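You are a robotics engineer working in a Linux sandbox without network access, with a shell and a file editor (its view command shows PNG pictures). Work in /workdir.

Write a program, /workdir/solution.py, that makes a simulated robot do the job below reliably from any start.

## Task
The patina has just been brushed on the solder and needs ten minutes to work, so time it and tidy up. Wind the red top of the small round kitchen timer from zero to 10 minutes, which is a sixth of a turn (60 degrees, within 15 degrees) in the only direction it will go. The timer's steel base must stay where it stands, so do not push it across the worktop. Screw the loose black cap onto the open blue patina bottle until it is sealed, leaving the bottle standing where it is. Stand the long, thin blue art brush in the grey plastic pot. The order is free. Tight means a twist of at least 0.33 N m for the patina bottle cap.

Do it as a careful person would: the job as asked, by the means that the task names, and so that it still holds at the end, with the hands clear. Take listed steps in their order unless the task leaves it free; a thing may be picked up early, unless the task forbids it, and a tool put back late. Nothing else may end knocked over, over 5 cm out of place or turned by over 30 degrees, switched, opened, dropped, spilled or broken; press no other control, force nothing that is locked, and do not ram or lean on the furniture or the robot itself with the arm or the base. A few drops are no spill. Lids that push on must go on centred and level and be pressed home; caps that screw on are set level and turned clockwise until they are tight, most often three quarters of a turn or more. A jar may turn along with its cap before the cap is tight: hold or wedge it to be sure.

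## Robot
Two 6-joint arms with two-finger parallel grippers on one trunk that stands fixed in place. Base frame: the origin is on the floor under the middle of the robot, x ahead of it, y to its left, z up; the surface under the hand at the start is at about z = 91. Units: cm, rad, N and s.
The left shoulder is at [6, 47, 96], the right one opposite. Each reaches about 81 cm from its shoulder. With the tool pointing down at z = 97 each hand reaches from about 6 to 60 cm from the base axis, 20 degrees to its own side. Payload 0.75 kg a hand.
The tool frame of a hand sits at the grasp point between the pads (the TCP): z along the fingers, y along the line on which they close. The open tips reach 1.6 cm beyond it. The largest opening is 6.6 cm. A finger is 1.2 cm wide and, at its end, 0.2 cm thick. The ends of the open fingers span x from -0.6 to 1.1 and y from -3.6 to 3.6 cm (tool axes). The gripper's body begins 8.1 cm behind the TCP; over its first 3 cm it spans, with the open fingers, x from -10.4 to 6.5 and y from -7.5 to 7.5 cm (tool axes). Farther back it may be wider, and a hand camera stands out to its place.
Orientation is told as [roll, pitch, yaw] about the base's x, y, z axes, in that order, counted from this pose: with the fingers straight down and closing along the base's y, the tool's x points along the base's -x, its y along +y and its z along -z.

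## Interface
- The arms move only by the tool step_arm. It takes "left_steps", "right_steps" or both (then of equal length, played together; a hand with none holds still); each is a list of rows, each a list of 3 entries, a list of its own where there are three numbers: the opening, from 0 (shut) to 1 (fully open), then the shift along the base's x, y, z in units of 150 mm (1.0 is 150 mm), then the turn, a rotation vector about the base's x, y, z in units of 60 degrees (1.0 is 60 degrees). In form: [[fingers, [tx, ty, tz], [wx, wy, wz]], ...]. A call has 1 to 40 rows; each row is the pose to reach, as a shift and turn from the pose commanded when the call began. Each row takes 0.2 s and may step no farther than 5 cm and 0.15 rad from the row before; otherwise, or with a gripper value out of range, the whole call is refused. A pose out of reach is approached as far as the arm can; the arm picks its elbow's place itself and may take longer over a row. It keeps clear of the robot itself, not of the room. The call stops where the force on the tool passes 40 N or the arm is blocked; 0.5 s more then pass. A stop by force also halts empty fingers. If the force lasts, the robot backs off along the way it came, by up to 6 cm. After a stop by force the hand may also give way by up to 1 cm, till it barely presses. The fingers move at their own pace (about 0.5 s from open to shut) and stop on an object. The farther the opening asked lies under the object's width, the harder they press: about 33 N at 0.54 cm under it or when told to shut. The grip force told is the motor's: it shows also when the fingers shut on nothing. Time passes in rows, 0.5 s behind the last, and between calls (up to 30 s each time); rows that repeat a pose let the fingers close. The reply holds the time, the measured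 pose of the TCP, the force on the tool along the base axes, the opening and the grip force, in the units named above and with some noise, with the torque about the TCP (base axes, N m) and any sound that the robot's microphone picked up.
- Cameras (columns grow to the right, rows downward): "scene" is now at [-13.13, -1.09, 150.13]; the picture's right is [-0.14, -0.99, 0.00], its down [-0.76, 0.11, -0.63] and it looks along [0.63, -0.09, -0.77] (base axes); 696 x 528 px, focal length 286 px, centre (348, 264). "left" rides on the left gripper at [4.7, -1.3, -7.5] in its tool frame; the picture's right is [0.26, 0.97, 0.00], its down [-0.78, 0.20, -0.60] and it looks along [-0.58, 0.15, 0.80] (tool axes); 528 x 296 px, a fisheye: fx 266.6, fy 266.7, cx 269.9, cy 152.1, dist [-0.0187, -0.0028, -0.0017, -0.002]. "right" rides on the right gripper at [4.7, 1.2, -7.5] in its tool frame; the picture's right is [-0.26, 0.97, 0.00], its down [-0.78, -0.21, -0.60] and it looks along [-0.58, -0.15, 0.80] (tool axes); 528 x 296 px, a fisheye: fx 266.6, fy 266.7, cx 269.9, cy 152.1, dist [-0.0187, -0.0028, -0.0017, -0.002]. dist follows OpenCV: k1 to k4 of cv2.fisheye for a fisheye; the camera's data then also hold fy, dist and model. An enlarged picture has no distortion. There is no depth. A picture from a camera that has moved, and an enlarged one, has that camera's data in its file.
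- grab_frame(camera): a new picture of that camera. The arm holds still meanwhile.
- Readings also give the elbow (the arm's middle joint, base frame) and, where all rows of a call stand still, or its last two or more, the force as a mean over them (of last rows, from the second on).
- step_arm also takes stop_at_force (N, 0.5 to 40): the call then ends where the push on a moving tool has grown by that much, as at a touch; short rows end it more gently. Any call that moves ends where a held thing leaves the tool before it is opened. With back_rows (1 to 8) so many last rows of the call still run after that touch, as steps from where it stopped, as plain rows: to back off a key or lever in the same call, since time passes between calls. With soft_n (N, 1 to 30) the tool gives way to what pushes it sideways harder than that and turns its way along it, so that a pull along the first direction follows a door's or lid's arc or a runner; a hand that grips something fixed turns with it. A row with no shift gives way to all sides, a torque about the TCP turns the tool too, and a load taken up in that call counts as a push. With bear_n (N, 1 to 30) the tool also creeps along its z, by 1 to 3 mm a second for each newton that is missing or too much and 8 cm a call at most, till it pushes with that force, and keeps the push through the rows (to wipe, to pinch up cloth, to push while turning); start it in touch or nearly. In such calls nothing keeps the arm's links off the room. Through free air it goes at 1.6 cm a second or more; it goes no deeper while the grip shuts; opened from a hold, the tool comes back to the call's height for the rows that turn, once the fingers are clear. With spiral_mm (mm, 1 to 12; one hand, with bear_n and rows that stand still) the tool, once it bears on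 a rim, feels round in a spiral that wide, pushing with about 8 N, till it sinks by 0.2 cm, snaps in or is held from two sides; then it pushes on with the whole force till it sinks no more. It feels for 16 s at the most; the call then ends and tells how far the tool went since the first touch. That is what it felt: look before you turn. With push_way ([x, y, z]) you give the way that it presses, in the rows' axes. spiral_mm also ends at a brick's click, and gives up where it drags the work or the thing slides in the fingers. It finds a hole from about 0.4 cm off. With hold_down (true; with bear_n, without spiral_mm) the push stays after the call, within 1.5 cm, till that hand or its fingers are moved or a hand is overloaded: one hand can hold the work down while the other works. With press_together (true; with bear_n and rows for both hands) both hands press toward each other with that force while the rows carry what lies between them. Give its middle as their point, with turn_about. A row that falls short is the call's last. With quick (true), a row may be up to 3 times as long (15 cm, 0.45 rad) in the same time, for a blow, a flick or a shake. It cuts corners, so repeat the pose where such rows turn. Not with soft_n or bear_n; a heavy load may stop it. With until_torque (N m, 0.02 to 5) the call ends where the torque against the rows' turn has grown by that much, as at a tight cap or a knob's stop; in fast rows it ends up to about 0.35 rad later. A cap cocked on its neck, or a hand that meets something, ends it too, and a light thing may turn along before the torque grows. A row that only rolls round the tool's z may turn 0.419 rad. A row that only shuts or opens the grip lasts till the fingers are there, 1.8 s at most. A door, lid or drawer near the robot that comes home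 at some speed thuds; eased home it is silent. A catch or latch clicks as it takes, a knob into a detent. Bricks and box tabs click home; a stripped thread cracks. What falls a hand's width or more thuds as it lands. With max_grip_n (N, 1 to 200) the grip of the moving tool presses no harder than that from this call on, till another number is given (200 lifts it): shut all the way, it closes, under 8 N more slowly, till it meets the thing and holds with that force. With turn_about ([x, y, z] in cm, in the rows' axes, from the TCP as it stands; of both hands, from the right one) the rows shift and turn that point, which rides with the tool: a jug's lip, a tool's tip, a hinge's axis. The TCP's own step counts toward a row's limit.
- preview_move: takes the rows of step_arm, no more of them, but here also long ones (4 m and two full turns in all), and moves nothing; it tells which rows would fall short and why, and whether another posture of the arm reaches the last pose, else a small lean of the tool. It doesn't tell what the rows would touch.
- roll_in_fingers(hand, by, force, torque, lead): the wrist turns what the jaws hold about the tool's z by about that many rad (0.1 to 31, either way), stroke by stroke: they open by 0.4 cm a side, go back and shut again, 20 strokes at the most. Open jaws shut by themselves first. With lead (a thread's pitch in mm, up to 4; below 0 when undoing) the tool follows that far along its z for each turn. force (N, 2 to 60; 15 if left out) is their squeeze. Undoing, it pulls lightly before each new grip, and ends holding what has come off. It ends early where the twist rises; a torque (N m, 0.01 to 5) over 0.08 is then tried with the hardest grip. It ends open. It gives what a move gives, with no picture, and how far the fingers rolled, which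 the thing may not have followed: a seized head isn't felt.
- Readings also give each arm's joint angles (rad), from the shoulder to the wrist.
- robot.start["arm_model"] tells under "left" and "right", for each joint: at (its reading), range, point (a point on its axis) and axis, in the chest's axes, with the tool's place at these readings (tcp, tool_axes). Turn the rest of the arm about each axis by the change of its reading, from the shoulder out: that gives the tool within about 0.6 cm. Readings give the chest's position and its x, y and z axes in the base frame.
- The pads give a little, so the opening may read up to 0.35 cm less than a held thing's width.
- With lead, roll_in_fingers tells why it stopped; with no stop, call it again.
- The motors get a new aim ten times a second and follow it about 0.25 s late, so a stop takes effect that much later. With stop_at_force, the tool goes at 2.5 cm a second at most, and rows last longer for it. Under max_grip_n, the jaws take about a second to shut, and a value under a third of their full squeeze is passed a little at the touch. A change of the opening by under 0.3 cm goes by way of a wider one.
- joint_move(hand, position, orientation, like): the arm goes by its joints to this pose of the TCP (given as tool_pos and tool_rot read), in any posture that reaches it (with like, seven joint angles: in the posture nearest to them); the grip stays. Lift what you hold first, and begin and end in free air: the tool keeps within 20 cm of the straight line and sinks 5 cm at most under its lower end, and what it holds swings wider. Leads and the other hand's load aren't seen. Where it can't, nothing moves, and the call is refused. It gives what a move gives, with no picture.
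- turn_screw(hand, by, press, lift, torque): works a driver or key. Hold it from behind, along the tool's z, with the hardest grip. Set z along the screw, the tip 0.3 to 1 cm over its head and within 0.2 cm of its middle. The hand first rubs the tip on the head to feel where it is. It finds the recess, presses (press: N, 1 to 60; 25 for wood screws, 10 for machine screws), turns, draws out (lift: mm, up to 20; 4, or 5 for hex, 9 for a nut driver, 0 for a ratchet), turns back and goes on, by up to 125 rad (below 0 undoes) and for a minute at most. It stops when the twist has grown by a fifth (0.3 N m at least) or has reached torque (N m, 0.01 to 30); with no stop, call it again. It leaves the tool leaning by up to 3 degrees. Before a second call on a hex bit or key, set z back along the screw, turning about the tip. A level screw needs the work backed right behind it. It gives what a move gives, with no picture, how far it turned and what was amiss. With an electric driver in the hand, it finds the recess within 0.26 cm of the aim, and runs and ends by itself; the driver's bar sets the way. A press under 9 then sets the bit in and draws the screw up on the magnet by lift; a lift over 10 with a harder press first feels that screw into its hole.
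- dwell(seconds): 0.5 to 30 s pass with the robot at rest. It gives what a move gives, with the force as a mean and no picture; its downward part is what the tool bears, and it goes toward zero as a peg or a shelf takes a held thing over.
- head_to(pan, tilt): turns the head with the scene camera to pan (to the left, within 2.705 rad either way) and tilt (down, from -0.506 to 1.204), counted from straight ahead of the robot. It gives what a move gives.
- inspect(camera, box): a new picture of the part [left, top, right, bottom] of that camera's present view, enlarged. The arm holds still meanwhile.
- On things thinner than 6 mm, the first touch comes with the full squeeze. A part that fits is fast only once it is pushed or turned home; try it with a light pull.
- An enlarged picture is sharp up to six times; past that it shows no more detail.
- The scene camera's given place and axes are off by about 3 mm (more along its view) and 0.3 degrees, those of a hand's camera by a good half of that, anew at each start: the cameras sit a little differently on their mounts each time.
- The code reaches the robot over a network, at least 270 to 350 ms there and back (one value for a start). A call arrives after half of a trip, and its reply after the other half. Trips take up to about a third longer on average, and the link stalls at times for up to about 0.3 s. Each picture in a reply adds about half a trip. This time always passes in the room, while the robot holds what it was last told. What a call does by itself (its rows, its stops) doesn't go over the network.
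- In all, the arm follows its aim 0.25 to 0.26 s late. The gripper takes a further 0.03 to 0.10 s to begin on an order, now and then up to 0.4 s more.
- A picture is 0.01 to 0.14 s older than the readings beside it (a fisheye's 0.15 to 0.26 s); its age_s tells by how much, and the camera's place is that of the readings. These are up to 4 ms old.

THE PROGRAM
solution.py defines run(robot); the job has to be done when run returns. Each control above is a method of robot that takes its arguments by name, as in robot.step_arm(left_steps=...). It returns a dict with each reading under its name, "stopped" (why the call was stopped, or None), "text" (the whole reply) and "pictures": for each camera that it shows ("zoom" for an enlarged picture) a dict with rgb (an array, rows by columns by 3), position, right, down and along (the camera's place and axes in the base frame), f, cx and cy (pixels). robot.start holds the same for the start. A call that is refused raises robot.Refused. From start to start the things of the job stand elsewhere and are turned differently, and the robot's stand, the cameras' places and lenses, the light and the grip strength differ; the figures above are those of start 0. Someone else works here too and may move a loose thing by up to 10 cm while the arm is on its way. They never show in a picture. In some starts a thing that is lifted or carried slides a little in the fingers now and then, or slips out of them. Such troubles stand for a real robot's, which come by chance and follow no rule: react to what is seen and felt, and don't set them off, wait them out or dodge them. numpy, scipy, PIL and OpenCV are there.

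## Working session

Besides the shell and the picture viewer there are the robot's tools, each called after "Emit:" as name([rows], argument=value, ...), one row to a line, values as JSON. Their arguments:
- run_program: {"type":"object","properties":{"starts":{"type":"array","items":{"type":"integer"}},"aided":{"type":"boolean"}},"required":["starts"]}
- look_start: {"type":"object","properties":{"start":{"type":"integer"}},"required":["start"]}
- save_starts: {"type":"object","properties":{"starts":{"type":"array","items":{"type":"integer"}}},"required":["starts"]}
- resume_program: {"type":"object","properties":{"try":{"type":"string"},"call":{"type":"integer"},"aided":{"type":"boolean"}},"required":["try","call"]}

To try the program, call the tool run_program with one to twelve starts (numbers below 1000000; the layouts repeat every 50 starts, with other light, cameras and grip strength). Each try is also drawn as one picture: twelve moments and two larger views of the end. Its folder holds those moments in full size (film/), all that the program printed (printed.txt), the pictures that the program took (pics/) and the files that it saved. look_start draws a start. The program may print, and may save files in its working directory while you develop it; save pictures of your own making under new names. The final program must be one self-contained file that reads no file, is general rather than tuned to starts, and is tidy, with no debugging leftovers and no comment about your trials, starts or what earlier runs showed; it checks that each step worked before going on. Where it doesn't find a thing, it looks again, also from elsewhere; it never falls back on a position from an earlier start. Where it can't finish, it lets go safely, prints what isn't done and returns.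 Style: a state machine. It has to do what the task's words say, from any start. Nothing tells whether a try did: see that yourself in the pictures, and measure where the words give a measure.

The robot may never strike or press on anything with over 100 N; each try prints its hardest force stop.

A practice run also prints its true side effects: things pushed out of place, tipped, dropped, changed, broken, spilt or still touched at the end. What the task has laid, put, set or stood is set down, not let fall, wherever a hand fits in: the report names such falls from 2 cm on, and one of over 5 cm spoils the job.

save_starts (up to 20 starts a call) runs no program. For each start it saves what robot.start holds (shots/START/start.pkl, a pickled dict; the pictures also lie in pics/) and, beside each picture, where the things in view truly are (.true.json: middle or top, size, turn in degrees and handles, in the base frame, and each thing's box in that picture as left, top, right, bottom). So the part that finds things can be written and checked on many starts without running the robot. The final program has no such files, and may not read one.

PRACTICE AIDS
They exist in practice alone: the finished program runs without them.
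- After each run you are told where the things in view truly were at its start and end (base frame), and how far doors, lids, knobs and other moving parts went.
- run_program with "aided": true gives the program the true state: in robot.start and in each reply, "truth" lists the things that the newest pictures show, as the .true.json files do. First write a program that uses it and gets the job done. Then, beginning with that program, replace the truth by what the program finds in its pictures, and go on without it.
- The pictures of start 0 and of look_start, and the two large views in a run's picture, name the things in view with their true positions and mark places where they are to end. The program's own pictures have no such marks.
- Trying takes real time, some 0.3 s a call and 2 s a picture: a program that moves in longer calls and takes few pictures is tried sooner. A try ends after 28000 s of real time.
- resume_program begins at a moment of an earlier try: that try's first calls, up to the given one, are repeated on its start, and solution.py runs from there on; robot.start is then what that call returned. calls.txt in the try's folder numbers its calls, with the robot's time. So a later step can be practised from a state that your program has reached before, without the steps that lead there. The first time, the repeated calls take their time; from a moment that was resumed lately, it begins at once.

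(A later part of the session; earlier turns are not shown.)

```bash
cd /workdir && cat src/things.py
```

```text
from cam import *  # DEV

# ---------------------------------------------------------------- finding the things


def ramp(value, low, high):
    return np.clip((value - low) / (high - low), 0.0, 1.0)


def hues(view):
    """How much each pixel has of each thing's colour, after balancing on the worktop's brown."""
    if view.hues is None:
        pixels = view.rgb[::3, ::3].astype(np.float32)
        brown = is_brown(pixels)
        neutral = np.float32([180, 135, 80])
        gain = neutral / (np.median(pixels[brown], axis=0) + 1) if brown.sum() > 300 else np.float32(1)
        balanced = cv2.GaussianBlur(view.rgb.astype(np.float32) * gain, (0, 0), 0.6)
        r, g, b = np.log(balanced + 15).transpose(2, 0, 1)
        view.hues = {
            "red": ramp(r - g, 0.5, 1.1) * ramp(b - g, -0.9, -0.5),
            "blue": ramp(b - r, 0.05, 0.45) * ramp(g - r, 0.0, 0.15) * ramp(b, 3.8, 4.3),
            "grey": ramp(b - r, -0.6, -0.25) * ramp(b - r, 0.45, 0.25) * ramp(abs(r - g), 0.3, 0.18)
                    * ramp(g, 3.9, 4.3) * ramp(g, 5.55, 5.25),
            "black": ramp(np.maximum(balanced[..., 0], balanced[..., 2]), 135, 55),
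            "shade": ramp(g, 5.5, 4.2),
        }
    return view.hues


class Round:
    """An upright thing of revolution.

    core: colour, radius and height of a ball that fills its most telling part.
    parts: convex parts, each a colour and rings (radius, height).
    bulk: cylinders (radius, height) that enclose it.
    """

    def __init__(self, core, parts, bulk):
        self.core, self.parts, self.bulk = core, parts, bulk


BOTTLE_SHOULDER = ("blue", [(2.55, 9.55), (2.52, 10.6), (1.66, 12.1)])
TIMER = Round(("red", 2.5, 5.5), [("red", [(3.1, 4.85), (2.86, 5.55), (1.9, 6.2)])], [(3.1, 6.2)])
CAP = Round(("black", 1.55, 0.8), [("black", [(1.55, 0.1), (1.52, 1.58)])], [(1.55, 1.6)])
POT = Round(("grey", 3.2, 5.5), [("grey", [(2.8, 0.2), (3.68, 9.9)])], [(3.7, 10.0)])
OPEN_BOTTLE = Round(("blue", 2.2, 11.3),
                    [BOTTLE_SHOULDER, ("blue", [(1.23, 13.22), (1.22, 14.83)]),
                     ("black", [(1.5, 13.0), (1.55, 13.13)]), ("shade", [(1.09, 14.83)])],
                    [(2.6, 11.5), (1.6, 14.8)])
CAPPED_BOTTLE = Round(("blue", 2.2, 11.3), [BOTTLE_SHOULDER, ("black", [(1.55, 13.05), (1.52, 15.3)])],
                      [(2.6, 11.5), (1.6, 15.4)])


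def circle(xy, radius, height, count=48):
    angles = np.arange(count) * 2 * np.pi / count
    return above(xy, height) + radius * np.column_stack([np.cos(angles), np.sin(angles), 0 * angles])


def outline(view, points, count=48):
    """Evenly spaced points on the outline of a convex solid, and its normals in the picture."""
    pixels = view.project(points)
    order = cv2.convexHull(pixels.astype(np.float32), returnPoints=False).ravel()
    order = np.append(order, order[0])
    run = np.append(0, np.cumsum(np.linalg.norm(np.diff(pixels[order], axis=0), axis=1)))
    steps = np.arange(count) * run[-1] / count
    edge = np.column_stack([np.interp(steps, run, axis) for axis in points[order].T])
    pixels = view.project(edge)
    tangent = np.roll(pixels, -1, axis=0) - np.roll(pixels, 1, axis=0)
    normals = tangent[:, ::-1] * (1, -1)
    return edge, normals / (np.linalg.norm(normals, axis=1, keepdims=True) + 1e-9)


def edge_strength(image, pixels, normals, offsets, width):
    """How much the image drops from inside to outside at each offset along each normal."""
    def at(shift):
        return sample(image, pixels[:, None] + normals[:, None] * (offsets + shift)[None, :, None])

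    return sum(at(-k * width) - at(k * width) for k in (0.35, 0.7, 1.0)) / 3


def colour_patch(view, shape, xy):
    """How well the view shows a patch of the shape's colour and size at each place of a grid."""
    colour, radius, height = shape.core
    centres = np.concatenate([xy, np.full_like(xy[..., :1], TABLE_Z + height)], axis=-1)
    across = unit(np.cross(centres - view.pose.p, EX))
    upward = unit(np.cross(centres - view.pose.p, across))
    score = 0.0
    for angle in np.arange(8) * np.pi / 4:
        spoke = radius * (np.cos(angle) * across + np.sin(angle) * upward)
        inner, outer = view.project(centres + 0.55 * spoke), view.project(centres + 1.7 * spoke)
        score += (sample(hues(view)[colour], inner) - sample(hues(view)[colour], outer)) * view.shows(inner)
    return score / 8


def likely_places(view, shape, near=None):
    """The places on the worktop, or near one place, where the shape's colour shows best."""
    grid = np.stack(np.mgrid[18:72:0.5, -54:56:0.5], axis=-1)
    score = cv2.GaussianBlur(colour_patch(view, shape, grid), (0, 0), 1.0)
    peaks = (score == cv2.dilate(score, np.ones((15, 15)))) & (score > 0.2)
    if near is not None:
        peaks &= np.linalg.norm(grid - near, axis=-1) < 14
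    return grid[peaks][np.argsort(-score[peaks])[:3]]


def fit_round(view, shape, xy, search=1.5):
    """Fits a shape's outline near xy. Gives its place and the share of the outline that is seen."""
    xy = np.array(xy[:2], float)
    per_cm = view.focal[0] / np.linalg.norm(above(xy, shape.parts[0][1][-1][1]) - view.pose.p)
    width = max(2.0, 0.12 * per_cm)
    for reach in (search, 0.25, 0.06):
        steps = np.linspace(-reach, reach, 25)
        shifts = np.stack(np.meshgrid(steps, steps), axis=-1).reshape(-1, 2)
        offsets = np.linspace(-2.5, 2.5, 121) * reach * per_cm
        scores = []
        for colour, rings in shape.parts:
            edge, normals = outline(view, np.vstack([circle(xy, *ring) for ring in rings]))
            pixels = view.project(edge)
            strength = edge_strength(hues(view)[colour], pixels, normals, offsets,
                                     max(width, reach * per_cm / 6))
            strength *= view.shows(pixels)[:, None]
            slope = np.column_stack([np.sum((view.project(edge + 0.1 * axis) - pixels) * normals, axis=1)
                                     for axis in (EX, EY)]) / 0.1
            index = np.clip(np.round(slope @ shifts.T / (offsets[1] - offsets[0])) + 60, 0, 120)
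            scores.append(np.take_along_axis(strength, index.astype(int), axis=1))
        scores = np.maximum(np.vstack(scores), 0)
        best = np.argmax(scores.sum(axis=0))
        xy = xy + shifts[best]
    return xy, float(np.mean(scores[:, best] > 0.22))


def fit_held_cap(view, guess, swivel):
    """Fits the pose of the held cap (origin under its middle) in the tool's frame; it may swivel by so much."""
    image = cv2.GaussianBlur(np.sqrt(view.rgb.astype(np.float32) + 10) / 4, (0, 0), 1.0)
    spokes = np.array([heading(angle) for angle in np.arange(72) * np.pi / 36])
    sight = unit(guess(EZ) - view.pose.p)
    facing = spokes @ unit((guess.R.T @ -sight) * (1, 1, 0))
    top, bottom = spokes[facing < (1.1 if swivel else -0.4)], spokes[facing > 0.5]
    model = np.vstack([1.48 * top + 1.58 * EZ, 1.54 * bottom + 0.03 * EZ])
    along = np.cross(EZ, np.vstack([top, bottom]))
    per_cm = view.focal[0] / np.linalg.norm(guess(EZ) - view.pose.p)

    def moved(pose, x):
        axes = rot_y(x[3]) @ pose.R
        return Pose(pose(EZ) + x[0] * np.cross(sight, EY) + x[1] * EY + x[2] * sight - axes[:, 2], axes)

    pose = guess
    for reach, counts in (((0.9, 0.45, 0.6, 0), (37, 19, 7, 1)), ((0.08, 0.06, 0.3, swivel), (9, 7, 9, 11)),
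                          ((0.03, 0.02, 0.12, 0.3 * swivel), (13, 7, 13, 9))):
        shifts = np.stack(np.meshgrid(*[np.linspace(-r, r, n) for r, n in zip(reach, counts)]), -1).reshape(-1, 4)
        pixels = view.project(pose(model))
        normals = unit((view.project(pose(model + 0.02 * along)) - pixels)[:, ::-1] * (1, -1))
        slope = np.column_stack([np.sum((view.project(moved(pose, step)(model)) - pixels) * normals, axis=1)
                                 for step in np.eye(4) * 0.02]) / 0.02
        wanted = slope @ shifts.T
        offsets = np.linspace(-1, 1, 201) * np.abs(wanted).max()
        width = max(0.045, reach[0] / 12) * per_cm
        strength = np.linalg.norm(edge_strength(image, pixels, normals, offsets, width), axis=-1)
        index = np.round(wanted / (offsets[1] - offsets[0])).astype(int) + 100
        scores = np.take_along_axis(np.sqrt(strength), index, axis=1)
        best = np.argmax(scores.sum(axis=0))
        pose = moved(pose, shifts[best])
    return pose, float(np.mean(scores[:, best] > 0.4))


BRUSH_LENGTH, HANDLE_LENGTH, BRUSH_RADIUS = 22.5, 16.6, 0.45


class Brush:
    """The tip of the brush's handle and the direction from it to the bristles."""

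    def __init__(self, tip, axis):
        self.tip, self.axis = np.array(tip, float), unit(axis)

    def at(self, distance):
        return self.tip + np.multiply.outer(distance, self.axis)

    def moved(self, pose):
        return Brush(pose(self.tip), pose.R @ self.axis)


def handle_width(distance):
    return np.interp(distance, [0, 4, 13.5, HANDLE_LENGTH], [0.25, 0.48, 0.8, 0.6], left=0, right=0)


def match_handle(view, line):
    """The brush whose tapering handle best explains the blue along a line, and how many cm of it show."""
    distances, across = np.arange(-20, 20, 0.2), np.linspace(-1.0, 1.0, 41)
    points = line.at(distances)[:, None]
    pixels = view.project(points + across[:, None] * unit(np.cross(line.axis, points - view.pose.p)))
    blue = sample(hues(view)["blue"], pixels)
    hidden = np.maximum(blue, is_brown(sample(view.rgb, pixels)))[:, 14:27].mean(axis=1) < 0.25
    in_sight = view.shows(pixels).all(axis=1) & ~hidden
    ways = np.array(list(product(np.arange(-17, 17, 0.1), (1, -1))))
    from_tip = (distances - ways[:, :1]) * ways[:, 1:]
    errors = np.minimum(np.abs(0.05 * blue.sum(axis=1) - handle_width(from_tip)), 0.5) * in_sight
    best = np.argmin(errors.sum(axis=1))
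    shown = np.sum(in_sight & (handle_width(from_tip[best]) > 0))
    misfit = errors[best, np.abs(from_tip[best] - HANDLE_LENGTH / 2) < 11].sum() / max(shown, 1)
    match_handle.info = misfit  # DEV
    start, sense = ways[best]
    return Brush(line.at(start), sense * line.axis), 0.2 * shown * ramp(misfit, 0.25, 0.12)


def find_brush(view):
    """The brush lying on the worktop, or None, and how many cm of its handle show."""
    _, labels, stats, _ = cv2.connectedComponentsWithStats((hues(view)["blue"] > 0.5).astype(np.uint8))
    found = [(None, 5.5)]
    for label in np.flatnonzero(stats[1:, cv2.CC_STAT_AREA] > 60) + 1:
        points = view.on_plane(np.argwhere(labels == label)[:, ::-1], BRUSH_RADIUS)[:, :2]
        dx, dy, x, y = cv2.fitLine(points.astype(np.float32), cv2.DIST_HUBER, 0.6, 0.01, 0.001).ravel()
        if np.ptp(points @ (dx, dy)) > 4.0:
            found.append(match_handle(view, Brush(above((x, y), BRUSH_RADIUS), (dx, dy, 0))))
    return max(found, key=lambda match: match[1])


def handle_shows(view, brush, distances):
    """How much the brush's line looks like a thin blue stick at these distances from its tip."""
    points = brush.at(distances)[None]
    side = unit(np.cross(brush.axis, points - view.pose.p))
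    on, left, right = [sample(hues(view)["blue"], view.project(points + k * side)) for k in (0, 0.9, -0.9)]
    return np.clip(on - np.maximum(left, right), 0, 1)[0]


def fit_held_brush(view, tool, held):
    """The brush in the tool's frame, allowing for a slide and a swivel between the pads; None if unseen."""
    pads = held.at(-held.tip[0] / held.axis[0])
    distances = np.arange(-3.0, HANDLE_LENGTH + 3.0, 0.25)
    sign = np.where((distances > 0) & (distances < HANDLE_LENGTH), 1, -1)
    side = unit(np.cross(tool.R @ held.axis, tool.p - view.pose.p))
    fits = []
    for slide, swivel, aside in product(np.linspace(-3, 3, 21), np.linspace(-0.5, 0.5, 41), np.linspace(-0.6, 0.6, 5)):
        axis = rot_y(swivel) @ held.axis
        guess = Brush(pads - (np.linalg.norm(pads - held.tip) + slide) * axis, axis)
        shows = handle_shows(view, guess.moved(tool.shifted(aside * side)), distances)
        fits.append((shows @ sign - 0.8 * abs(slide) - 20 * abs(swivel) - 2 * abs(aside),
                     np.mean(shows[sign > 0]), guess))
    _, shown, best = max(fits, key=lambda fit: fit[0])
    return best if shown > 0.35 else None


def stands_in_pot(view, pot):
    """Whether a blue handle shows inside the pot's mouth and goes on out of it."""
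    distances = np.concatenate([np.linspace(8.3, 10.3, 8), np.linspace(11.5, 15.5, 8)])
    shows = max(handle_shows(view, Brush(foot, rim - foot), distances).reshape(2, 8).mean(axis=1).min()
                for foot in circle(pot, 2.2, 0.5, 12) for rim in circle(pot, 3.0, 10.0, 48)
                if np.linalg.norm((rim - foot)[:2]) > 3.5)
    trace("   in pot", shows)  # DEV
    stands_in_pot.info = shows  # DEV
    return shows > 0.5


def timer_side(view, xy, heights):
    """The side of the timer that faces the camera, unrolled at two columns a degree."""
    facing = np.arctan2(*(view.pose.p[:2] - xy)[::-1])
    spokes = np.array([heading(facing + angle) for angle in np.radians(np.arange(-66, 66, 0.5))])
    points = np.array([above(xy, height) + 3.1 * spokes for height in heights])
    return np.log(sample(view.rgb, view.project(points)).astype(np.float32) + 20)


class Dial:
    """The marks on the timer's scale, and the angle of the base's pointer if that is in sight."""

    def __init__(self, view, xy):
        scale = timer_side(view, xy, np.linspace(3.6, 4.7, 23))[..., 1]
        self.marks = cv2.GaussianBlur(scale, (0, 0), 3.0, sigmaY=1.5) - cv2.blur(scale, (45, 5))
        base = timer_side(view, xy, np.linspace(2.4, 3.0, 7)).mean(axis=0)
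        redness = base[:, 0] - base[:, 1]
        seen = redness.max() > np.median(redness) + 0.4
        self.pointer = np.radians(np.argmax(redness) / 2) if seen else None

    def turn_since(self, earlier, expected):
        """How far the scale has turned clockwise on the base; as its marks repeat, near ties go to expected."""
        shifts = np.arange(-40, 161)
        size = self.marks.shape[1]
        match = np.array([np.corrcoef(earlier.marks[:, max(k, 0):size + min(k, 0)].ravel(),
                                      self.marks[:, max(-k, 0):size - max(k, 0)].ravel())[0, 1] for k in shifts])
        angles = np.radians(shifts / 2)
        trace("   dial", [(shifts[i] / 2, round(match[i], 2)) for i in np.argsort(-match) if match[i] == match[max(i - 16, 0):i + 16].max()][:3], self.pointer, earlier.pointer)  # DEV
        turned = angles[np.argmax(match + 0.3 * (np.abs(angles - expected) < np.radians(8)))]
        if self.pointer is not None and earlier.pointer is not None:
            turned -= earlier.pointer - self.pointer
        return float(turned)


def fit_mount(view, hand):
    """Where a hand's camera sits, from the outline of its fully open fingertips; None if unclear."""
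    nominal = CAMERA_MOUNT[hand]
    points, normals = [], []
    for side, (front, back) in ((-SIDE[hand], (0.31, 0.41)), (SIDE[hand], (0.25, 0.72))):
        corners = np.array([[0.83 - front, 4.29], [0.83, 3.29], [-0.19, 3.35], [-1.19, 3.35 + back]])
        for a, b in zip(corners, corners[1:]):
            inward = unit([b[1] - a[1], a[0] - b[0]])
            points += [(x, side * y, 1.6) for x, y in np.linspace(a, b, 12)[1:-1]]
            normals += [(inward[0], side * inward[1], 0.0)] * 10
    points, normals = np.array(points), np.array(normals)
    light = np.log(view.rgb[..., 0].astype(np.float32) + 60)
    view.pose = nominal
    shift = np.zeros(3)
    for reach in (0.6, 0.1):
        steps = np.linspace(-reach, reach, 21)
        shifts = shift + np.stack(np.meshgrid(steps, steps, steps), axis=-1).reshape(-1, 1, 3)
        contrast = sum(sample(light, view.project(points - shifts - gap * normals))
                       - sample(light, view.project(points - shifts + gap * normals)) for gap in (0.03, 0.07))
        best = np.argmax(np.clip(contrast, 0, 2).sum(axis=1))
        shift = shifts[best, 0]
    sight = unit(1.6 * EZ - nominal.p)
    shift = shift - 0.6 * (shift @ sight) * sight
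    return nominal.shifted(shift) if np.mean(contrast[best] > 0.5) > 0.75 else None
```

```bash
cd /workdir && cat src/arm.py
```

```text
from things import *  # DEV

# ---------------------------------------------------------------- moving the arms

SHIFT_UNIT, TURN_UNIT = 15.0, np.pi / 3
JOINT_STIFFNESS = np.array([220.0, 250.0, 220.0, 80.0, 80.0, 20.0])
OFFSET_SPREAD = np.array([0.02, 0.02, 0.025, 0.04, 0.04, 0.04, 0.8, 0.6, 0.6])
STRAIGHT_ELBOW = np.pi / 2 - UPPER_ARM_ELEVATION
FLAT_CLUTTER = 0.6
FINGER_BALLS = [(0.3, 0.2, 0.9, 0.7), (0.15, 0.5, -1.0, 1.2), (0.0, 0.9, -3.3, 2.1), (0.0, 1.3, -5.5, 2.6)]
BODY_BALLS = [(0, y, -8.8, 3.1) for y in (-5.2, -1.8, 1.8, 5.2)] + [
    (-0.7, 0, -12, 3.6), (0, 0, -16, 3.6), (-5, 0, -12.5, 2.2), (-8.8, 0, -12, 3.2)]


class Setback(Exception):
    """A step did not work out."""


class OutOfReach(Setback):
    """A move was not made."""


class Moved(Setback):
    """A thing is no longer where it was seen."""


class Rig:
    """The robot, its latest readings, what the head sees, and what stands in the arms' way."""

    def __init__(self, robot):
        self.robot = robot
        self.readings = robot.start
        self.worktop = WorktopMap()
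        self.overview = None
        self.obstacles = {}
        self.arms = {hand: Arm(self, hand) for hand in SIDE}

    def call(self, name, **arguments):
        try:
            reply = getattr(self.robot, name)(**arguments)
        except self.robot.Refused as refusal:
            raise OutOfReach(f"{name} was refused: {refusal}") from refusal
        if "left_tool_pos" in reply:
            self.readings = reply
        trace_call(self, name, arguments, reply)  # DEV
        return reply

    @contextmanager
    def supposing(self, name, xy, bulk):
        """Lets plans be made as if a thing stood at xy."""
        real = self.obstacles
        self.obstacles = {**real, name: (xy, bulk)}
        try:
            yield
        finally:
            self.obstacles = real

    def picture(self, camera):
        return View(self.call("grab_frame", camera=camera)["pictures"][camera])

    def enlarge(self, camera, view, point, half):
        """An enlarged picture, 2 * half of the view's pixels in size, centred on a point."""
        middle = np.clip(view.project(point), half, view.size - half)
        box = [int(round(v)) for v in (*(middle - half), *(middle + half))]
        return View(self.call("inspect", camera=camera, box=box)["pictures"]["zoom"])

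    def close_up(self, point, half_width=56.0):
        view = self.overview
        return self.enlarge("scene", view, point, half_width * view.size / view.size[0])


class Arm:
    """One arm. Goals are true poses; the errors of its joint readings are learnt from its camera."""

    def __init__(self, rig, hand):
        self.rig, self.hand = rig, hand
        self.fitted_mount = fit_mount(View(rig.robot.start["pictures"][hand]), hand)
        self.aim = self.read
        self.opening = FULL_OPENING
        self.offsets = np.zeros(9)
        self.sightings = []
        self.friction = np.zeros((2, 6))
        self.load = np.zeros((0, 4))
        self.way_out = None
        self.supposed = None

    def reading(self, name):
        return np.array(self.rig.readings[f"{self.hand}_{name}"], float)

    @property
    def mount(self):
        return self.fitted_mount or CAMERA_MOUNT[self.hand]

    @property
    def read(self):
        axes = Rotation.from_euler("xyz", self.reading("tool_rot")).as_matrix() @ DOWN
        return Pose(self.reading("tool_pos"), axes)

    @property
    def joints(self):
        return np.delete(self.reading("joint angles"), 2)

    @property
    def width(self):
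        return float(self.reading("gripper_width"))

    @property
    def pose(self):
        return self.pose_at(self.joints).shifted(self.read.p - arm_points(self.hand, self.joints)[2].p)

    def pose_at(self, q):
        return arm_points(self.hand, q + self.offsets[:6])[2].shifted(self.offsets[6:])

    def postures(self, pose):
        return [wrap(q - self.offsets[:6]) for q in postures(self.hand, pose.shifted(-self.offsets[6:]))]

    def posture_near(self, pose, near):
        q = min(self.postures(pose), key=lambda q: np.abs(q - near).sum(), default=None)
        if q is None or np.abs(q - near).max() > 0.8:
            raise OutOfReach(f"the {self.hand} hand cannot reach {np.round(pose.p, 1)}")
        return q

    # ------------------------------------------------------------ seeing

    def look(self):
        """Takes a picture and, if it shows enough worktop, learns where the hand truly is."""
        view = self.rig.picture(self.hand)
        if self.fitted_mount is None and self.width > FULL_OPENING - 0.06:
            self.fitted_mount = fit_mount(view, self.hand)
        before = self.pose  # DEV
        view.pose = self.pose @ self.mount
        if self.rig.worktop.locate(view):
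            rounding = self.read.p - arm_points(self.hand, self.joints)[2].p
            self.learn(self.joints, (view.pose @ self.mount.inv()).shifted(-rounding))
        trace("   look", self.hand, self.pose.p - before.p, np.degrees(rotvec(self.pose.R @ before.R.T)), getattr(self.rig.worktop, "info", 0))  # DEV
        return view

    def learn(self, q, true):
        self.sightings = [s for s in self.sightings if np.abs(s[0] - q).max() > 0.1][-9:] + [(q, true)]
        weights = [1.0] * (len(self.sightings) - 1) + [6.0]

        def misfit(offsets):
            self.offsets = offsets
            errors = [offsets / OFFSET_SPREAD]
            for weight, (angles, seen) in zip(weights, self.sightings):
                pose = self.pose_at(angles)
                errors += [weight * (pose.p - seen.p) / 0.15, weight * rotvec(pose.R @ seen.R.T) / 0.007]
            return np.concatenate(errors)

        self.offsets = least_squares(misfit, self.offsets, x_scale=OFFSET_SPREAD, method="lm").x

    def zoom(self, view, point, half=85):
        """An enlarged picture round a point of the view that the hand has just taken."""
        zoom = self.rig.enlarge(self.hand, view, point, half)
        zoom.pose = view.pose @ view.told.inv() @ zoom.told
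        return zoom

    # ------------------------------------------------------------ keeping clear

    def balls(self, q, width):
        """Balls (x, y, z, radius) round the fingers, and round the rest of the arm."""
        elbow, wrist, tool = arm_points(self.hand, q + self.offsets[:6])
        hand = np.array([(x, side * (width / 2 + y), z, r) for x, y, z, r in FINGER_BALLS for side in (-1, 1)]
                        + [(5.0, CAMERA_MOUNT[self.hand].p[1], -8.4, 1.6)] + BODY_BALLS)
        links = np.vstack([np.linspace(wrist, elbow, 7), np.linspace(elbow, shoulder(self.hand), 7)[1:4]])
        balls = np.column_stack([np.vstack([tool(hand[:, :3]), links]) + self.offsets[6:],
                                 np.append(hand[:, 3], [4.2] * len(links))])
        return balls[:2 * len(FINGER_BALLS)], balls[2 * len(FINGER_BALLS):]

    def clearance(self, q, width=None, touching=None, load=None):
        """The least gap to the worktop, the things on it and the other arm. Fingers may touch one thing."""
        fingers, body = self.balls(q, max(self.opening, self.width) if width is None else width)
        if load is not None:
            body = np.vstack([body, np.column_stack([self.pose_at(q)(load[:, :3]), load[:, 3]])])
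        whole = np.vstack([fingers, body])
        other = self.rig.arms[OTHER[self.hand]]
        others = other.balls(other.joints if other.supposed is None else other.supposed, other.width)
        block, forearm = body[len(BODY_BALLS):][:1], body[len(BODY_BALLS) + 2:][:4]
        gaps = [np.min(body[:, 2] - body[:, 3]) - TABLE_Z - FLAT_CLUTTER, 3 * ball_gap(block, forearm),
                ball_gap(whole, np.vstack(others))]
        for name, (xy, bulk) in self.rig.obstacles.items():
            gaps += [post_gap(body if name == touching else whole, xy, *size) for size in bulk]
        return min(gaps)

    def raised(self, q, height):
        """The posture with the shoulder drawn back until the fingers are this high."""
        offset = self.pose_at(q).p - shoulder(self.hand)
        distance = np.linalg.norm(offset)
        rise = np.arcsin(min((TABLE_Z + height - shoulder(self.hand)[2]) / distance, 0.85))
        lift = max(rise - np.arcsin(offset[2] / distance), 0.0)
        return np.array([q[0], max(q[1] - lift, JOINT_LOW[1] + 0.1), *q[2:]])

    # ------------------------------------------------------------ moving

    def send(self, aims, **options):
        """Plays commanded poses as rows."""
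        aims = subdivide([self.aim] + list(aims), 4.5, 0.14)
        for first in range(0, len(aims), 21):
            rows = [[float(self.opening / FULL_OPENING), ((aim.p - self.aim.p) / SHIFT_UNIT).tolist(),
                     (rotvec(aim.R @ self.aim.R.T) / TURN_UNIT).tolist()] for aim in aims[first:first + 21]]
            self.aim = aims[first:first + 21][-1]
            stopped = self.rig.call("step_arm", **{f"{self.hand}_steps": rows}, **options)["stopped"]
            if stopped:
                self.aim = self.command(self.joints)
                raise Setback(stopped)

    def command(self, q, sense=0.0, press=0.0):
        """The pose to command so that joints turning in this sense stop at q, bearing down by press N."""
        elbow, wrist, tool = arm_points(self.hand, q)
        outward = heading(-SIDE[self.hand] * q[0])
        r_elbow, r_wrist, r_tool = [(p - shoulder(self.hand)) @ outward for p in (elbow, wrist, tool.p)]
        backward = [3, 6 + 0.45 * r_wrist + 0.3 * r_tool, 6 + 0.3 * (r_tool - r_elbow), 3, 4, 2]
        trail = np.array([backward, [-2, 2, 0, -2, -3, -3]]) / 1000 + self.friction
        share = (1 + sense) / 2
        q_aim = q - (1 - share) * trail[0] - share * trail[1]
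        if press:
            lever = np.array([arm_points(self.hand, q + step)[2].p[2] - tool.p[2] for step in np.eye(6) * 0.01])
            q_aim = q_aim - press * lever / JOINT_STIFFNESS
        return arm_points(self.hand, q_aim)[2]

    def follow(self, path, hold=1, press=0.0):
        """Goes through joint angles, leading each joint by what its friction holds it back."""
        aims, last, sense = [], self.joints, np.zeros(6)
        for q in path:
            moving = np.abs(q - last) > 0.0012
            sense = np.where(moving, np.sign(q - last), sense)
            last = np.where(moving, q, last)
            aims.append(self.command(q, sense, press))
        self.send(aims + aims[-1:] * hold + [self.command(path[-1], 0.0, press)])
        trace_follow(self, path, sense, press, hold, None)  # DEV
        return sense

    def glide(self, goals, pace=1.0, swing=0.1, hold=3, free=True, press=0.0):
        """Goes in straight lines through true poses, pace cm and swing rad a row; free of contact or not."""
        path = [self.joints]
        for pose in subdivide([self.pose] + list(goals), pace, swing):
            path.append(self.posture_near(pose, path[-1]))
        sense = self.follow(path[1:], hold, press)
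        if free:
            miss = np.clip(self.joints - path[-1], -0.008, 0.008)
            self.friction += 0.35 * miss * np.array([sense < 0, sense > 0])

    def settle(self, goal, tolerance=0.12, tries=4):
        for _ in range(tries):
            distance, angle = self.pose.gap(goal)
            if distance < tolerance and angle < 0.015:
                break
            self.glide([goal])

    def relax(self):
        """Stops pushing and twisting."""
        self.send([self.command(self.joints)])

    def grip(self, width, force=200):
        self.opening = width
        self.send([self.aim] * 2, max_grip_n=force)

    def hop_to(self, q):
        aim = self.command(q)
        stopped = self.rig.call("joint_move", hand=self.hand, position=aim.p.tolist(), like=np.insert(q, 2, 0).tolist(),
                                orientation=Rotation.from_matrix(aim.R @ DOWN).as_euler("xyz").tolist())["stopped"]
        self.aim = self.command(self.joints) if stopped else aim
        if stopped:
            raise Setback(stopped)

    def swing_to(self, q, longest=1.2):
        """Goes straight through the joint angles to q, in hops that keep off the straight wrist."""
        hops = np.linspace(self.joints, q, int(np.abs(q - self.joints)[:5].max() / longest) + 2)[1:-1]
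        try:
            for hop in [hop for hop in hops if abs(hop[4]) > 0.15] + [q]:
                self.hop_to(hop)
        except OutOfReach:
            trace("hop refused", longest, self.joints, hop)  # DEV
            if longest < 0.1:
                raise
            self.swing_to(q, longest / 2)

    def ease_to(self, q):
        change = np.abs(q - self.joints).max()
        if change > 0.03:
            self.follow(np.linspace(self.joints, q, int(change / 0.05) + 2)[1:])

    def fly_over(self, q):
        """Rises and swings to a posture high above q, by a way that is clear."""
        routes = []
        for height in (21, 28, 36):
            start, end = self.raised(self.joints, height), self.raised(q, height)
            gap = min(self.clearance(step, load=self.load) for step in np.linspace(start, end, 30))
            routes.append((min(gap, 3.5), -height, start, end))
        gap, _, start, end = max(routes, key=lambda route: route[:2])
        if gap < 0.5:
            raise Setback(f"the {self.hand} arm has no clear way")
        self.ease_to(start)
        self.swing_to(end)

    def withdraw(self):
        """Backs out of the thing at hand."""
        way_out, self.way_out = self.way_out, None
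        if way_out is not None:
            for share in (1.0, 0.7, 0.4):
                with suppress(OutOfReach):
                    self.glide([Pose(self.pose(share * way_out), self.pose.R)], pace=1.5, hold=1, free=False)
                    break

    def park(self):
        """Goes out of the head's sight of the worktop."""
        self.withdraw()
        q = postures(self.hand, Pose([25, 55 * SIDE[self.hand], 120], DOWN))[0]
        if np.abs(q - self.joints).max() > 0.1:
            self.fly_over(q)


def subdivide(poses, pace, swing):
    """The poses after the first, with more between them so that no step is too long."""
    steps = []
    for a, b in zip(poses, poses[1:]):
        distance, angle = a.gap(b)
        count = max(1, int(np.ceil(max(distance / pace, angle / swing))))
        steps += [a.toward(b, (i + 1) / count) for i in range(count)]
    return steps


def ball_gap(some, others):
    distances = np.linalg.norm(some[:, None, :3] - others[None, :, :3], axis=-1)
    return np.min(distances - some[:, None, 3] - others[None, :, 3])


def post_gap(balls, xy, radius, height):
    """The least gap between balls and an upright cylinder on the worktop."""
    outside = np.maximum(np.linalg.norm(balls[:, :2] - xy, axis=1) - radius, 0)
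    return np.min(np.hypot(outside, np.maximum(balls[:, 2] - TABLE_Z - height, 0)) - balls[:, 3])
```

```bash
cd /workdir && cat src/plan.py src/cam.py
```

```text
from arm import *  # DEV

# ---------------------------------------------------------------- choosing how to take hold

TILTS = (0.0, 0.15, 0.3, 0.42, 0.54, 0.66)
HOVER = np.array([0.0, 0.0, -4.8])
CAP_OPENING, BRUSH_OPENING = 5.0, 2.8
POT_FLOOR, POT_RIM = 0.4, 10.0
CAP_ON_TABLE, CAP_ON_RIM, CAP_SEATED = 0.8, 15.6, 14.6


class Plan:
    """Poses that an arm is to take in turn, with what else was chosen for them."""

    def __init__(self, cost, poses, **choices):
        self.cost, self.poses, self.arm, self.path = cost, poses, None, None
        self.__dict__.update(choices)


def cost_of(plan):
    return plan.cost if plan else np.inf


def strain(arm, q, width, touching):
    """How awkward a posture is: stretched, near a limit or close to things. Infinite if it won't do."""
    bend, margin = q[2] + arm.offsets[2] - STRAIGHT_ELBOW, joint_margin(q)
    if bend < 0.4 or margin < 0.06 or abs(q[4]) < 0.18:
        return np.inf
    gap = arm.clearance(q, width, touching)
    if gap < 0.6:
        return np.inf
    return (2 * ramp(bend, 0.7, 0.4) ** 2 + ramp(margin, 0.3, 0.06) + ramp(abs(q[4]), 0.35, 0.18)
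            + 2 * ramp(gap, 2.5, 0.6) ** 2)


def best_plan(arm, plans, width, touching=None, sequel=None):
    """The least awkward plan, counting in the plan that sequel makes to follow it; None if none will do."""
    best = None
    for plan in sorted(plans, key=cost_of):
        if plan.cost >= cost_of(best):
            break
        options = list(takewhile(len, map(arm.postures, plan.poses)))
        if len(options) < len(plan.poses):
            continue
        paths, costs = np.swapaxes(options, 0, 1), [np.inf, np.inf]
        for wrist, path in enumerate(paths):
            if np.all(np.abs(np.diff(path, axis=0)) < 0.9) and min(map(joint_margin, path)) > 0.06:
                way_down = [arm.raised(path[0], plan.poses[0].p[2] - TABLE_Z + rise) for rise in (4, 8)]
                costs[wrist] = max(strain(arm, q, width, touching) for q in [*way_down, *path]) + abs(path[0, 3]) / 20
        plan.cost, plan.arm, plan.path = plan.cost + min(costs), arm, paths[np.argmin(costs)]
        if sequel and plan.cost < cost_of(best):
            plan.cost += sequel(plan)
        best = min(best, plan, key=cost_of)
    return best


def hovering(pose):
    return Pose(pose(HOVER), pose.R)


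def pinch(point, axes, below):
    """The pose that has a point between the pads, with the fingertips reaching this far below it."""
    corner = 0.55 * abs(axes[2, 0])
    return Pose(point - axes @ (0.3, 0.0, 1.6 + (below - corner) / axes[2, 2]), axes)


def cap_grasp(xy, height, axes):
    return pinch(above(xy, height), axes, 0.58)


def timer_grasp(xy, axes):
    return pinch(above(xy, 4.5), axes, 0.6)


def brush_grasp(brush, distance, axes):
    return pinch(brush.at(distance), axes, 0.35 - abs(axes[2, 1]))


def plan_look(arm, xy, tilts=TILTS):
    """A pose from which the hand's camera sees the worktop round xy."""
    plans = []
    for tilt, yaw, height in product(tilts, (0.0, -0.4, 0.4), (21.0, 17.0)):
        axes = tool_axes(bearing(arm.hand, xy) + yaw, tilt)
        pose = Pose(above(xy, 0) - axes @ (-2.5, 0.0, height / np.cos(tilt)), axes)
        plans.append(Plan(2 * tilt + abs(yaw) + (21 - height) / 8, [pose]))
    return best_plan(arm, plans, FULL_OPENING)


def plan_cap_pick(arm, xy, bottle):
    """How to pick up the cap at a tilt that also serves to screw it onto the bottle."""
    plans = []
    for tilt in (*TILTS, 0.8):
        screwing = cost_of(plan_screwing(arm, bottle, [tilt]))
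        for yaw in np.linspace(-2.8, 2.8, 29):
            pose = cap_grasp(xy, CAP_ON_TABLE, tool_axes(bearing(arm.hand, xy) + yaw, tilt))
            plans.append(Plan(screwing + 0.2 * abs(yaw), [hovering(pose), pose]))
    return best_plan(arm, plans, CAP_OPENING, "cap")


def plan_screwing(arm, xy, tilts=TILTS):
    """How to turn the cap of the bottle at xy: the hand's tilt, and how far a stroke reaches back and on."""
    best = None
    yaws = np.linspace(2.8, -2.8, 57)
    for tilt in takewhile(lambda tilt: 4 * tilt < cost_of(best), tilts):
        poses = [cap_grasp(xy, CAP_SEATED, tool_axes(bearing(arm.hand, xy) + yaw, tilt)) for yaw in yaws]
        strains = np.array([strain(arm, options[0], CAP_OPENING, "bottle") if options else np.inf
                            for options in map(arm.postures, poses)] + [np.inf])
        plans = []
        for entry in np.flatnonzero(np.isfinite(strains)):
            blocked = np.flatnonzero(strains > max(1.3, strains[entry] + 0.5))
            back = yaws[max(blocked[blocked < entry], default=-1) + 1] - yaws[entry]
            onward = yaws[entry] - yaws[blocked[blocked > entry][0] - 1]
            if back + onward > 0.35:
                plans.append(Plan(4 * tilt + 6 * max(1.0 - back - onward, 0) + 0.3 * abs(yaws[entry]),
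                                  [hovering(poses[entry]), poses[entry]], tilt=tilt, back=back, onward=onward))
        best = min(best, best_plan(arm, plans, CAP_OPENING, "bottle"), key=cost_of)
    return best


def plan_hold(arm, xy):
    """How to take the bottle at xy from the side so that the other hand has room to turn its cap."""
    other = arm.rig.arms[OTHER[arm.hand]]
    unhindered = cost_of(plan_screwing(other, xy))

    def hindrance(plan):
        arm.supposed = plan.path[-1]
        cost = cost_of(plan_screwing(other, xy))
        arm.supposed = None
        return cost - unhindered

    plans = []
    for tilt, yaw, height, depth in product((1.3, 1.4, 1.5, 1.58), np.linspace(-0.75, 0.75, 11), (8, 9.6), (0, 0.7)):
        axes = tool_axes(bearing(arm.hand, xy) + yaw, tilt)
        pose = Pose(above(xy, height) - depth * axes[:, 2], axes)
        cost = 3 * abs(tilt - 1.5) + 0.5 * abs(yaw) + 0.5 * depth + 0.1 * (height - 8)
        plans.append(Plan(cost, [hovering(pose), pose]))
    return best_plan(arm, plans, FULL_OPENING, "bottle", hindrance) if unhindered < np.inf else None


def plan_carry(arm, xy, spot):
    """How to take the bottle by its cap from xy to a spot, if nothing stands between."""
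    swept = np.column_stack([np.linspace(above(xy, 1), above(spot, 1), 10), np.full(10, 2.6)])
    for name, (place, bulk) in arm.rig.obstacles.items():
        if name != "bottle":
            gaps = [post_gap(balls, place, *bulk[0]) for balls in (swept, swept[[0, -1]])]
            if gaps[0] < max(0.3, min(1.5, gaps[1] - 0.1)):
                return None
    plans = []
    for tilt, yaw in product(TILTS, (0.0, -0.5, 0.5)):
        axes = tool_axes(bearing(arm.hand, xy) + yaw, tilt)
        here, there = cap_grasp(xy, CAP_SEATED, axes), cap_grasp(spot, CAP_SEATED, axes)
        plans.append(Plan(4 * tilt + abs(yaw), [hovering(here), here, there, hovering(there)]))
    return best_plan(arm, plans, CAP_OPENING, "bottle")


def plan_winding(arm, xy, angle):
    plans = []
    for tilt, yaw in product(TILTS, np.linspace(-1.8, 1.8, 25)):
        pose = timer_grasp(xy, tool_axes(bearing(arm.hand, xy) + yaw + angle / 2, tilt))
        arc = [pose.turned(-share * angle, xy) for share in np.linspace(0, 1, 4)]
        plans.append(Plan(4 * tilt + 0.3 * abs(yaw), [hovering(arc[0]), *arc, hovering(arc[-1])], angle=angle))
    return best_plan(arm, plans, FULL_OPENING, "timer")


def plan_brush_pick(arm, brush, distances, sequel=None):
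    """How to pinch the lying brush at one of these distances from its tip, best the first."""
    along = np.arctan2(brush.axis[1], brush.axis[0])
    plans = []
    for distance, tilt, flip, roll in product(distances, np.linspace(-0.8, 0.8, 17), (0, np.pi), (0, -0.25, 0.25)):
        pose = brush_grasp(brush, distance, turn(roll * brush.axis) @ tool_axes(along + flip, tilt))
        plans.append(Plan(2 * abs(tilt) + 8 * abs(roll) + 0.3 * abs(distance - distances[0]),
                          [hovering(pose), pose], distance=distance, held=brush.moved(pose.inv())))
    return best_plan(arm, plans, BRUSH_OPENING, sequel=sequel)


def plan_standing(arm, held, pot):
    """How to lower the held brush, handle first, to the floor of the pot, and to back away."""
    plans = []
    upright = turn(np.arccos(held.axis[2]) * unit(np.cross(held.axis, EZ)))
    leans = [(0.0, 0.0)] + list(product((0.17, 0.33), np.arange(6) * np.pi / 3))
    for spin, (lean, toward) in product(np.arange(20) * np.pi / 10, leans):
        axes = rot_z(spin) @ upright
        outward = heading(np.arctan2(axes[1, 2], axes[0, 2]) + toward)
        axes = turn(lean * np.cross(EZ, outward)) @ axes
        tips = np.linspace(above(pot, POT_RIM + 3.0), above(pot, POT_FLOOR + 0.3) - 4.5 * lean * outward, 4)
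        poses = [Pose(tip - axes @ held.tip, axes) for tip in tips]
        plans.append(Plan(1.5 * (0.33 - lean) + 0.3 * (1 - np.cos(toward)), poses + [hovering(poses[-1])], tips=tips))
    return best_plan(arm, plans, FULL_OPENING)
from geo import *  # DEV

# ---------------------------------------------------------------- cameras


class View:
    """A picture with the model of its camera (pinhole or fisheye)."""

    def __init__(self, picture):
        self.rgb = np.ascontiguousarray(picture["rgb"], dtype=np.uint8)
        axes = np.column_stack([picture["right"], picture["down"], picture["along"]])
        self.pose = self.told = Pose(picture["position"], turn(rotvec(axes)))
        self.focal = np.array([picture["f"], picture.get("fy", picture["f"])], float)
        self.centre = np.array([picture["cx"], picture["cy"]], float) - 0.5
        self.dist = picture["dist"] if picture.get("model") == "fisheye" else None
        self.size = np.array(self.rgb.shape[1::-1])
        self.hues = None

    def bend(self, theta):
        return theta * (1 + sum(k * theta ** (2 * i + 2) for i, k in enumerate(self.dist)))

    def project(self, points):
        local = (np.asarray(points, float) - self.pose.p) @ self.pose.R
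        if self.dist is None:
            return local[..., :2] / np.maximum(local[..., 2:], 1e-3) * self.focal + self.centre
        radius = np.linalg.norm(local[..., :2], axis=-1, keepdims=True) + 1e-9
        theta = np.minimum(np.arctan2(radius, local[..., 2:]), 1.45)
        return local[..., :2] / radius * self.bend(theta) * self.focal + self.centre

    def rays(self, pixels):
        """Unit directions, in the base frame, through the pixels."""
        flat = (np.asarray(pixels, float) - self.centre) / self.focal
        if self.dist is not None:
            radius = np.linalg.norm(flat, axis=-1, keepdims=True) + 1e-9
            table = np.linspace(0, 1.4, 1400)
            flat = flat / radius * np.tan(np.interp(radius, self.bend(table), table))
        local = np.concatenate([flat, np.ones_like(flat[..., :1])], axis=-1)
        return local / np.linalg.norm(local, axis=-1, keepdims=True) @ self.pose.R.T

    def on_plane(self, pixels, height=0.0):
        """Where the pixels' rays meet the level that lies this high over the worktop."""
        rays = self.rays(pixels)
        return self.pose.p + rays * (TABLE_Z + height - self.pose.p[2]) / np.minimum(rays[..., 2:], -1e-3)

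    def shows(self, pixels, border=2):
        return np.all((pixels >= border) & (pixels < self.size - 1 - border), axis=-1)


def sample(image, pixels):
    pixels = np.asarray(pixels, np.float32)
    return cv2.remap(image, pixels[..., 0], pixels[..., 1], cv2.INTER_LINEAR,
                     borderMode=cv2.BORDER_REPLICATE)


def is_brown(rgb):
    r, g, b = np.moveaxis(rgb.astype(np.float32), -1, 0)
    return (r > 1.35 * b) & (g > 0.58 * r) & (g < r) & (g > 1.15 * b) & (r > 50)


def speckle(gray):
    """The grain of a picture, free of its lighting."""
    gray = np.log(gray + 20.0)
    return cv2.GaussianBlur(gray, (0, 0), 0.9) - cv2.GaussianBlur(gray, (0, 0), 4.0)


class WorktopMap:
    """The worktop's speckle as the head sees it, from which a hand camera gets its true pose."""

    CELL = 0.1
    LOW = np.array([10.0, -65.0])
    SHAPE = (850, 1350)
    HALF_PATCH = 11

    def __init__(self):
        self.grain = np.zeros(self.SHAPE, np.float32)
        self.granite = np.zeros(self.SHAPE, np.float32)

    def points(self, cells):
        xy = self.LOW + np.asarray(cells, float) * self.CELL
        return np.concatenate([xy, np.full_like(xy[..., :1], TABLE_Z)], axis=-1)

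    def flatten(self, view, low, high):
        """The view's grain laid out on the map's cells from low to high, and where it is valid."""
        cells = np.stack(np.mgrid[low[0]:high[0], low[1]:high[1]], axis=-1)
        pixels = view.project(self.points(cells))
        gray = cv2.cvtColor(view.rgb, cv2.COLOR_RGB2GRAY).astype(np.float32)
        flat = sample(cv2.GaussianBlur(gray, (0, 0), 0.6), pixels)
        return speckle(flat), view.shows(pixels) & (cv2.blur(flat, (9, 9)) > 30)

    def add(self, view):
        grain, valid = self.flatten(view, (0, 0), self.SHAPE)
        valid = cv2.erode(valid.astype(np.uint8), np.ones((7, 7), np.uint8)) > 0
        self.grain[valid] = grain[valid]
        pixels = np.round(view.project(self.points(np.argwhere(valid)))).astype(int)
        self.granite[valid] = is_brown(cv2.blur(view.rgb, (9, 9)))[pixels[:, 1], pixels[:, 0]]

    def bare(self, points):
        """The share of the points under which the head saw the bare worktop."""
        cells = (np.asarray(points)[None, :, :2] - self.LOW) / self.CELL
        return float(np.mean(sample(self.granite, cells[..., ::-1])))

    def matches(self, view, search):
        """Pairs of a ray in the camera's own frame and the worktop point seen along it."""
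        half, pad = self.HALF_PATCH, self.HALF_PATCH + search
        height = view.pose.p[2] - TABLE_Z
        span = min(14.0 + 1.0 * height, 42.0)
        middle = (view.pose.p[:2] - self.LOW) / self.CELL
        low = np.maximum(middle - span / self.CELL, search).astype(int)
        high = np.minimum(middle + span / self.CELL, np.array(self.SHAPE) - search - 1).astype(int)
        if np.any(high - low < 4 * half):
            return np.zeros((0, 3)), np.zeros((0, 3))
        grain, valid = self.flatten(view, low, high)
        valid = cv2.erode(valid.astype(np.uint8), np.ones((2 * half + 1,) * 2, np.uint8), borderValue=0)
        stride = max(6, int(np.sqrt(valid.sum() / 350)))
        seen, true = [], []
        for i, j in np.argwhere(valid[::stride, ::stride]) * stride:
            row, column = low + (i, j)
            score = cv2.matchTemplate(self.grain[row - pad:row + pad + 1, column - pad:column + pad + 1],
                                      grain[i - half:i + half + 1, j - half:j + half + 1],
                                      cv2.TM_CCOEFF_NORMED)
            a, b = np.unravel_index(np.argmax(score), score.shape)
            if score[a, b] > 0.55 and 0 < a < 2 * search and 0 < b < 2 * search:
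                seen.append((row, column))
                true.append((row + a - search + peak_offset(*score[a - 1:a + 2, b]),
                             column + b - search + peak_offset(*score[a, b - 1:b + 2])))
        if not seen:
            return np.zeros((0, 3)), np.zeros((0, 3))
        rays = view.pose.inv()(self.points(seen))
        return rays / np.linalg.norm(rays, axis=1, keepdims=True), self.points(true)

    def locate(self, view):
        """Corrects the view's pose; tells whether enough of the worktop was recognised."""
        guess = view.pose
        height = guess.p[2] - TABLE_Z
        for search, tolerance in ((int(25 + 1.6 * height), 0.25), (6, 0.1)):
            rays, points = self.matches(view, search)
            agree = None
            if len(rays) >= 14:
                agree = cv2.findHomography(rays[:, :2] / rays[:, 2:], points[:, :2], cv2.RANSAC,
                                           tolerance, maxIters=5000)[1]
            if agree is None or agree.sum() < 14:
                view.pose = guess
                return False
            keep = agree.ravel() > 0
            view.pose, scatter = fit_camera(view.pose, rays[keep], points[keep])
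            self.info = (len(rays), int(keep.sum()), round(scatter, 4))  # DEV
        shift, angle = guess.gap(view.pose)
        if scatter > 0.004 or shift > 4.0 or angle > 0.25:
            view.pose = guess
            return False
        return True


def peak_offset(before, peak, after):
    return 0.5 * (after - before) / np.maximum(2 * peak - before - after, 1e-6)


def fit_camera(guess, rays, points):
    def posed(x):
        return Pose(guess.p + x[:3], turn(x[3:]) @ guess.R)

    def misfit(x):
        local = posed(x).inv()(points)
        return (local / np.linalg.norm(local, axis=1, keepdims=True) - rays).ravel()

    fit = least_squares(misfit, np.zeros(6), loss="soft_l1", f_scale=0.001, x_scale=[1, 1, 1, .05, .05, .05])
    return posed(fit.x), float(np.sqrt(np.mean(fit.fun ** 2) * 3))
```

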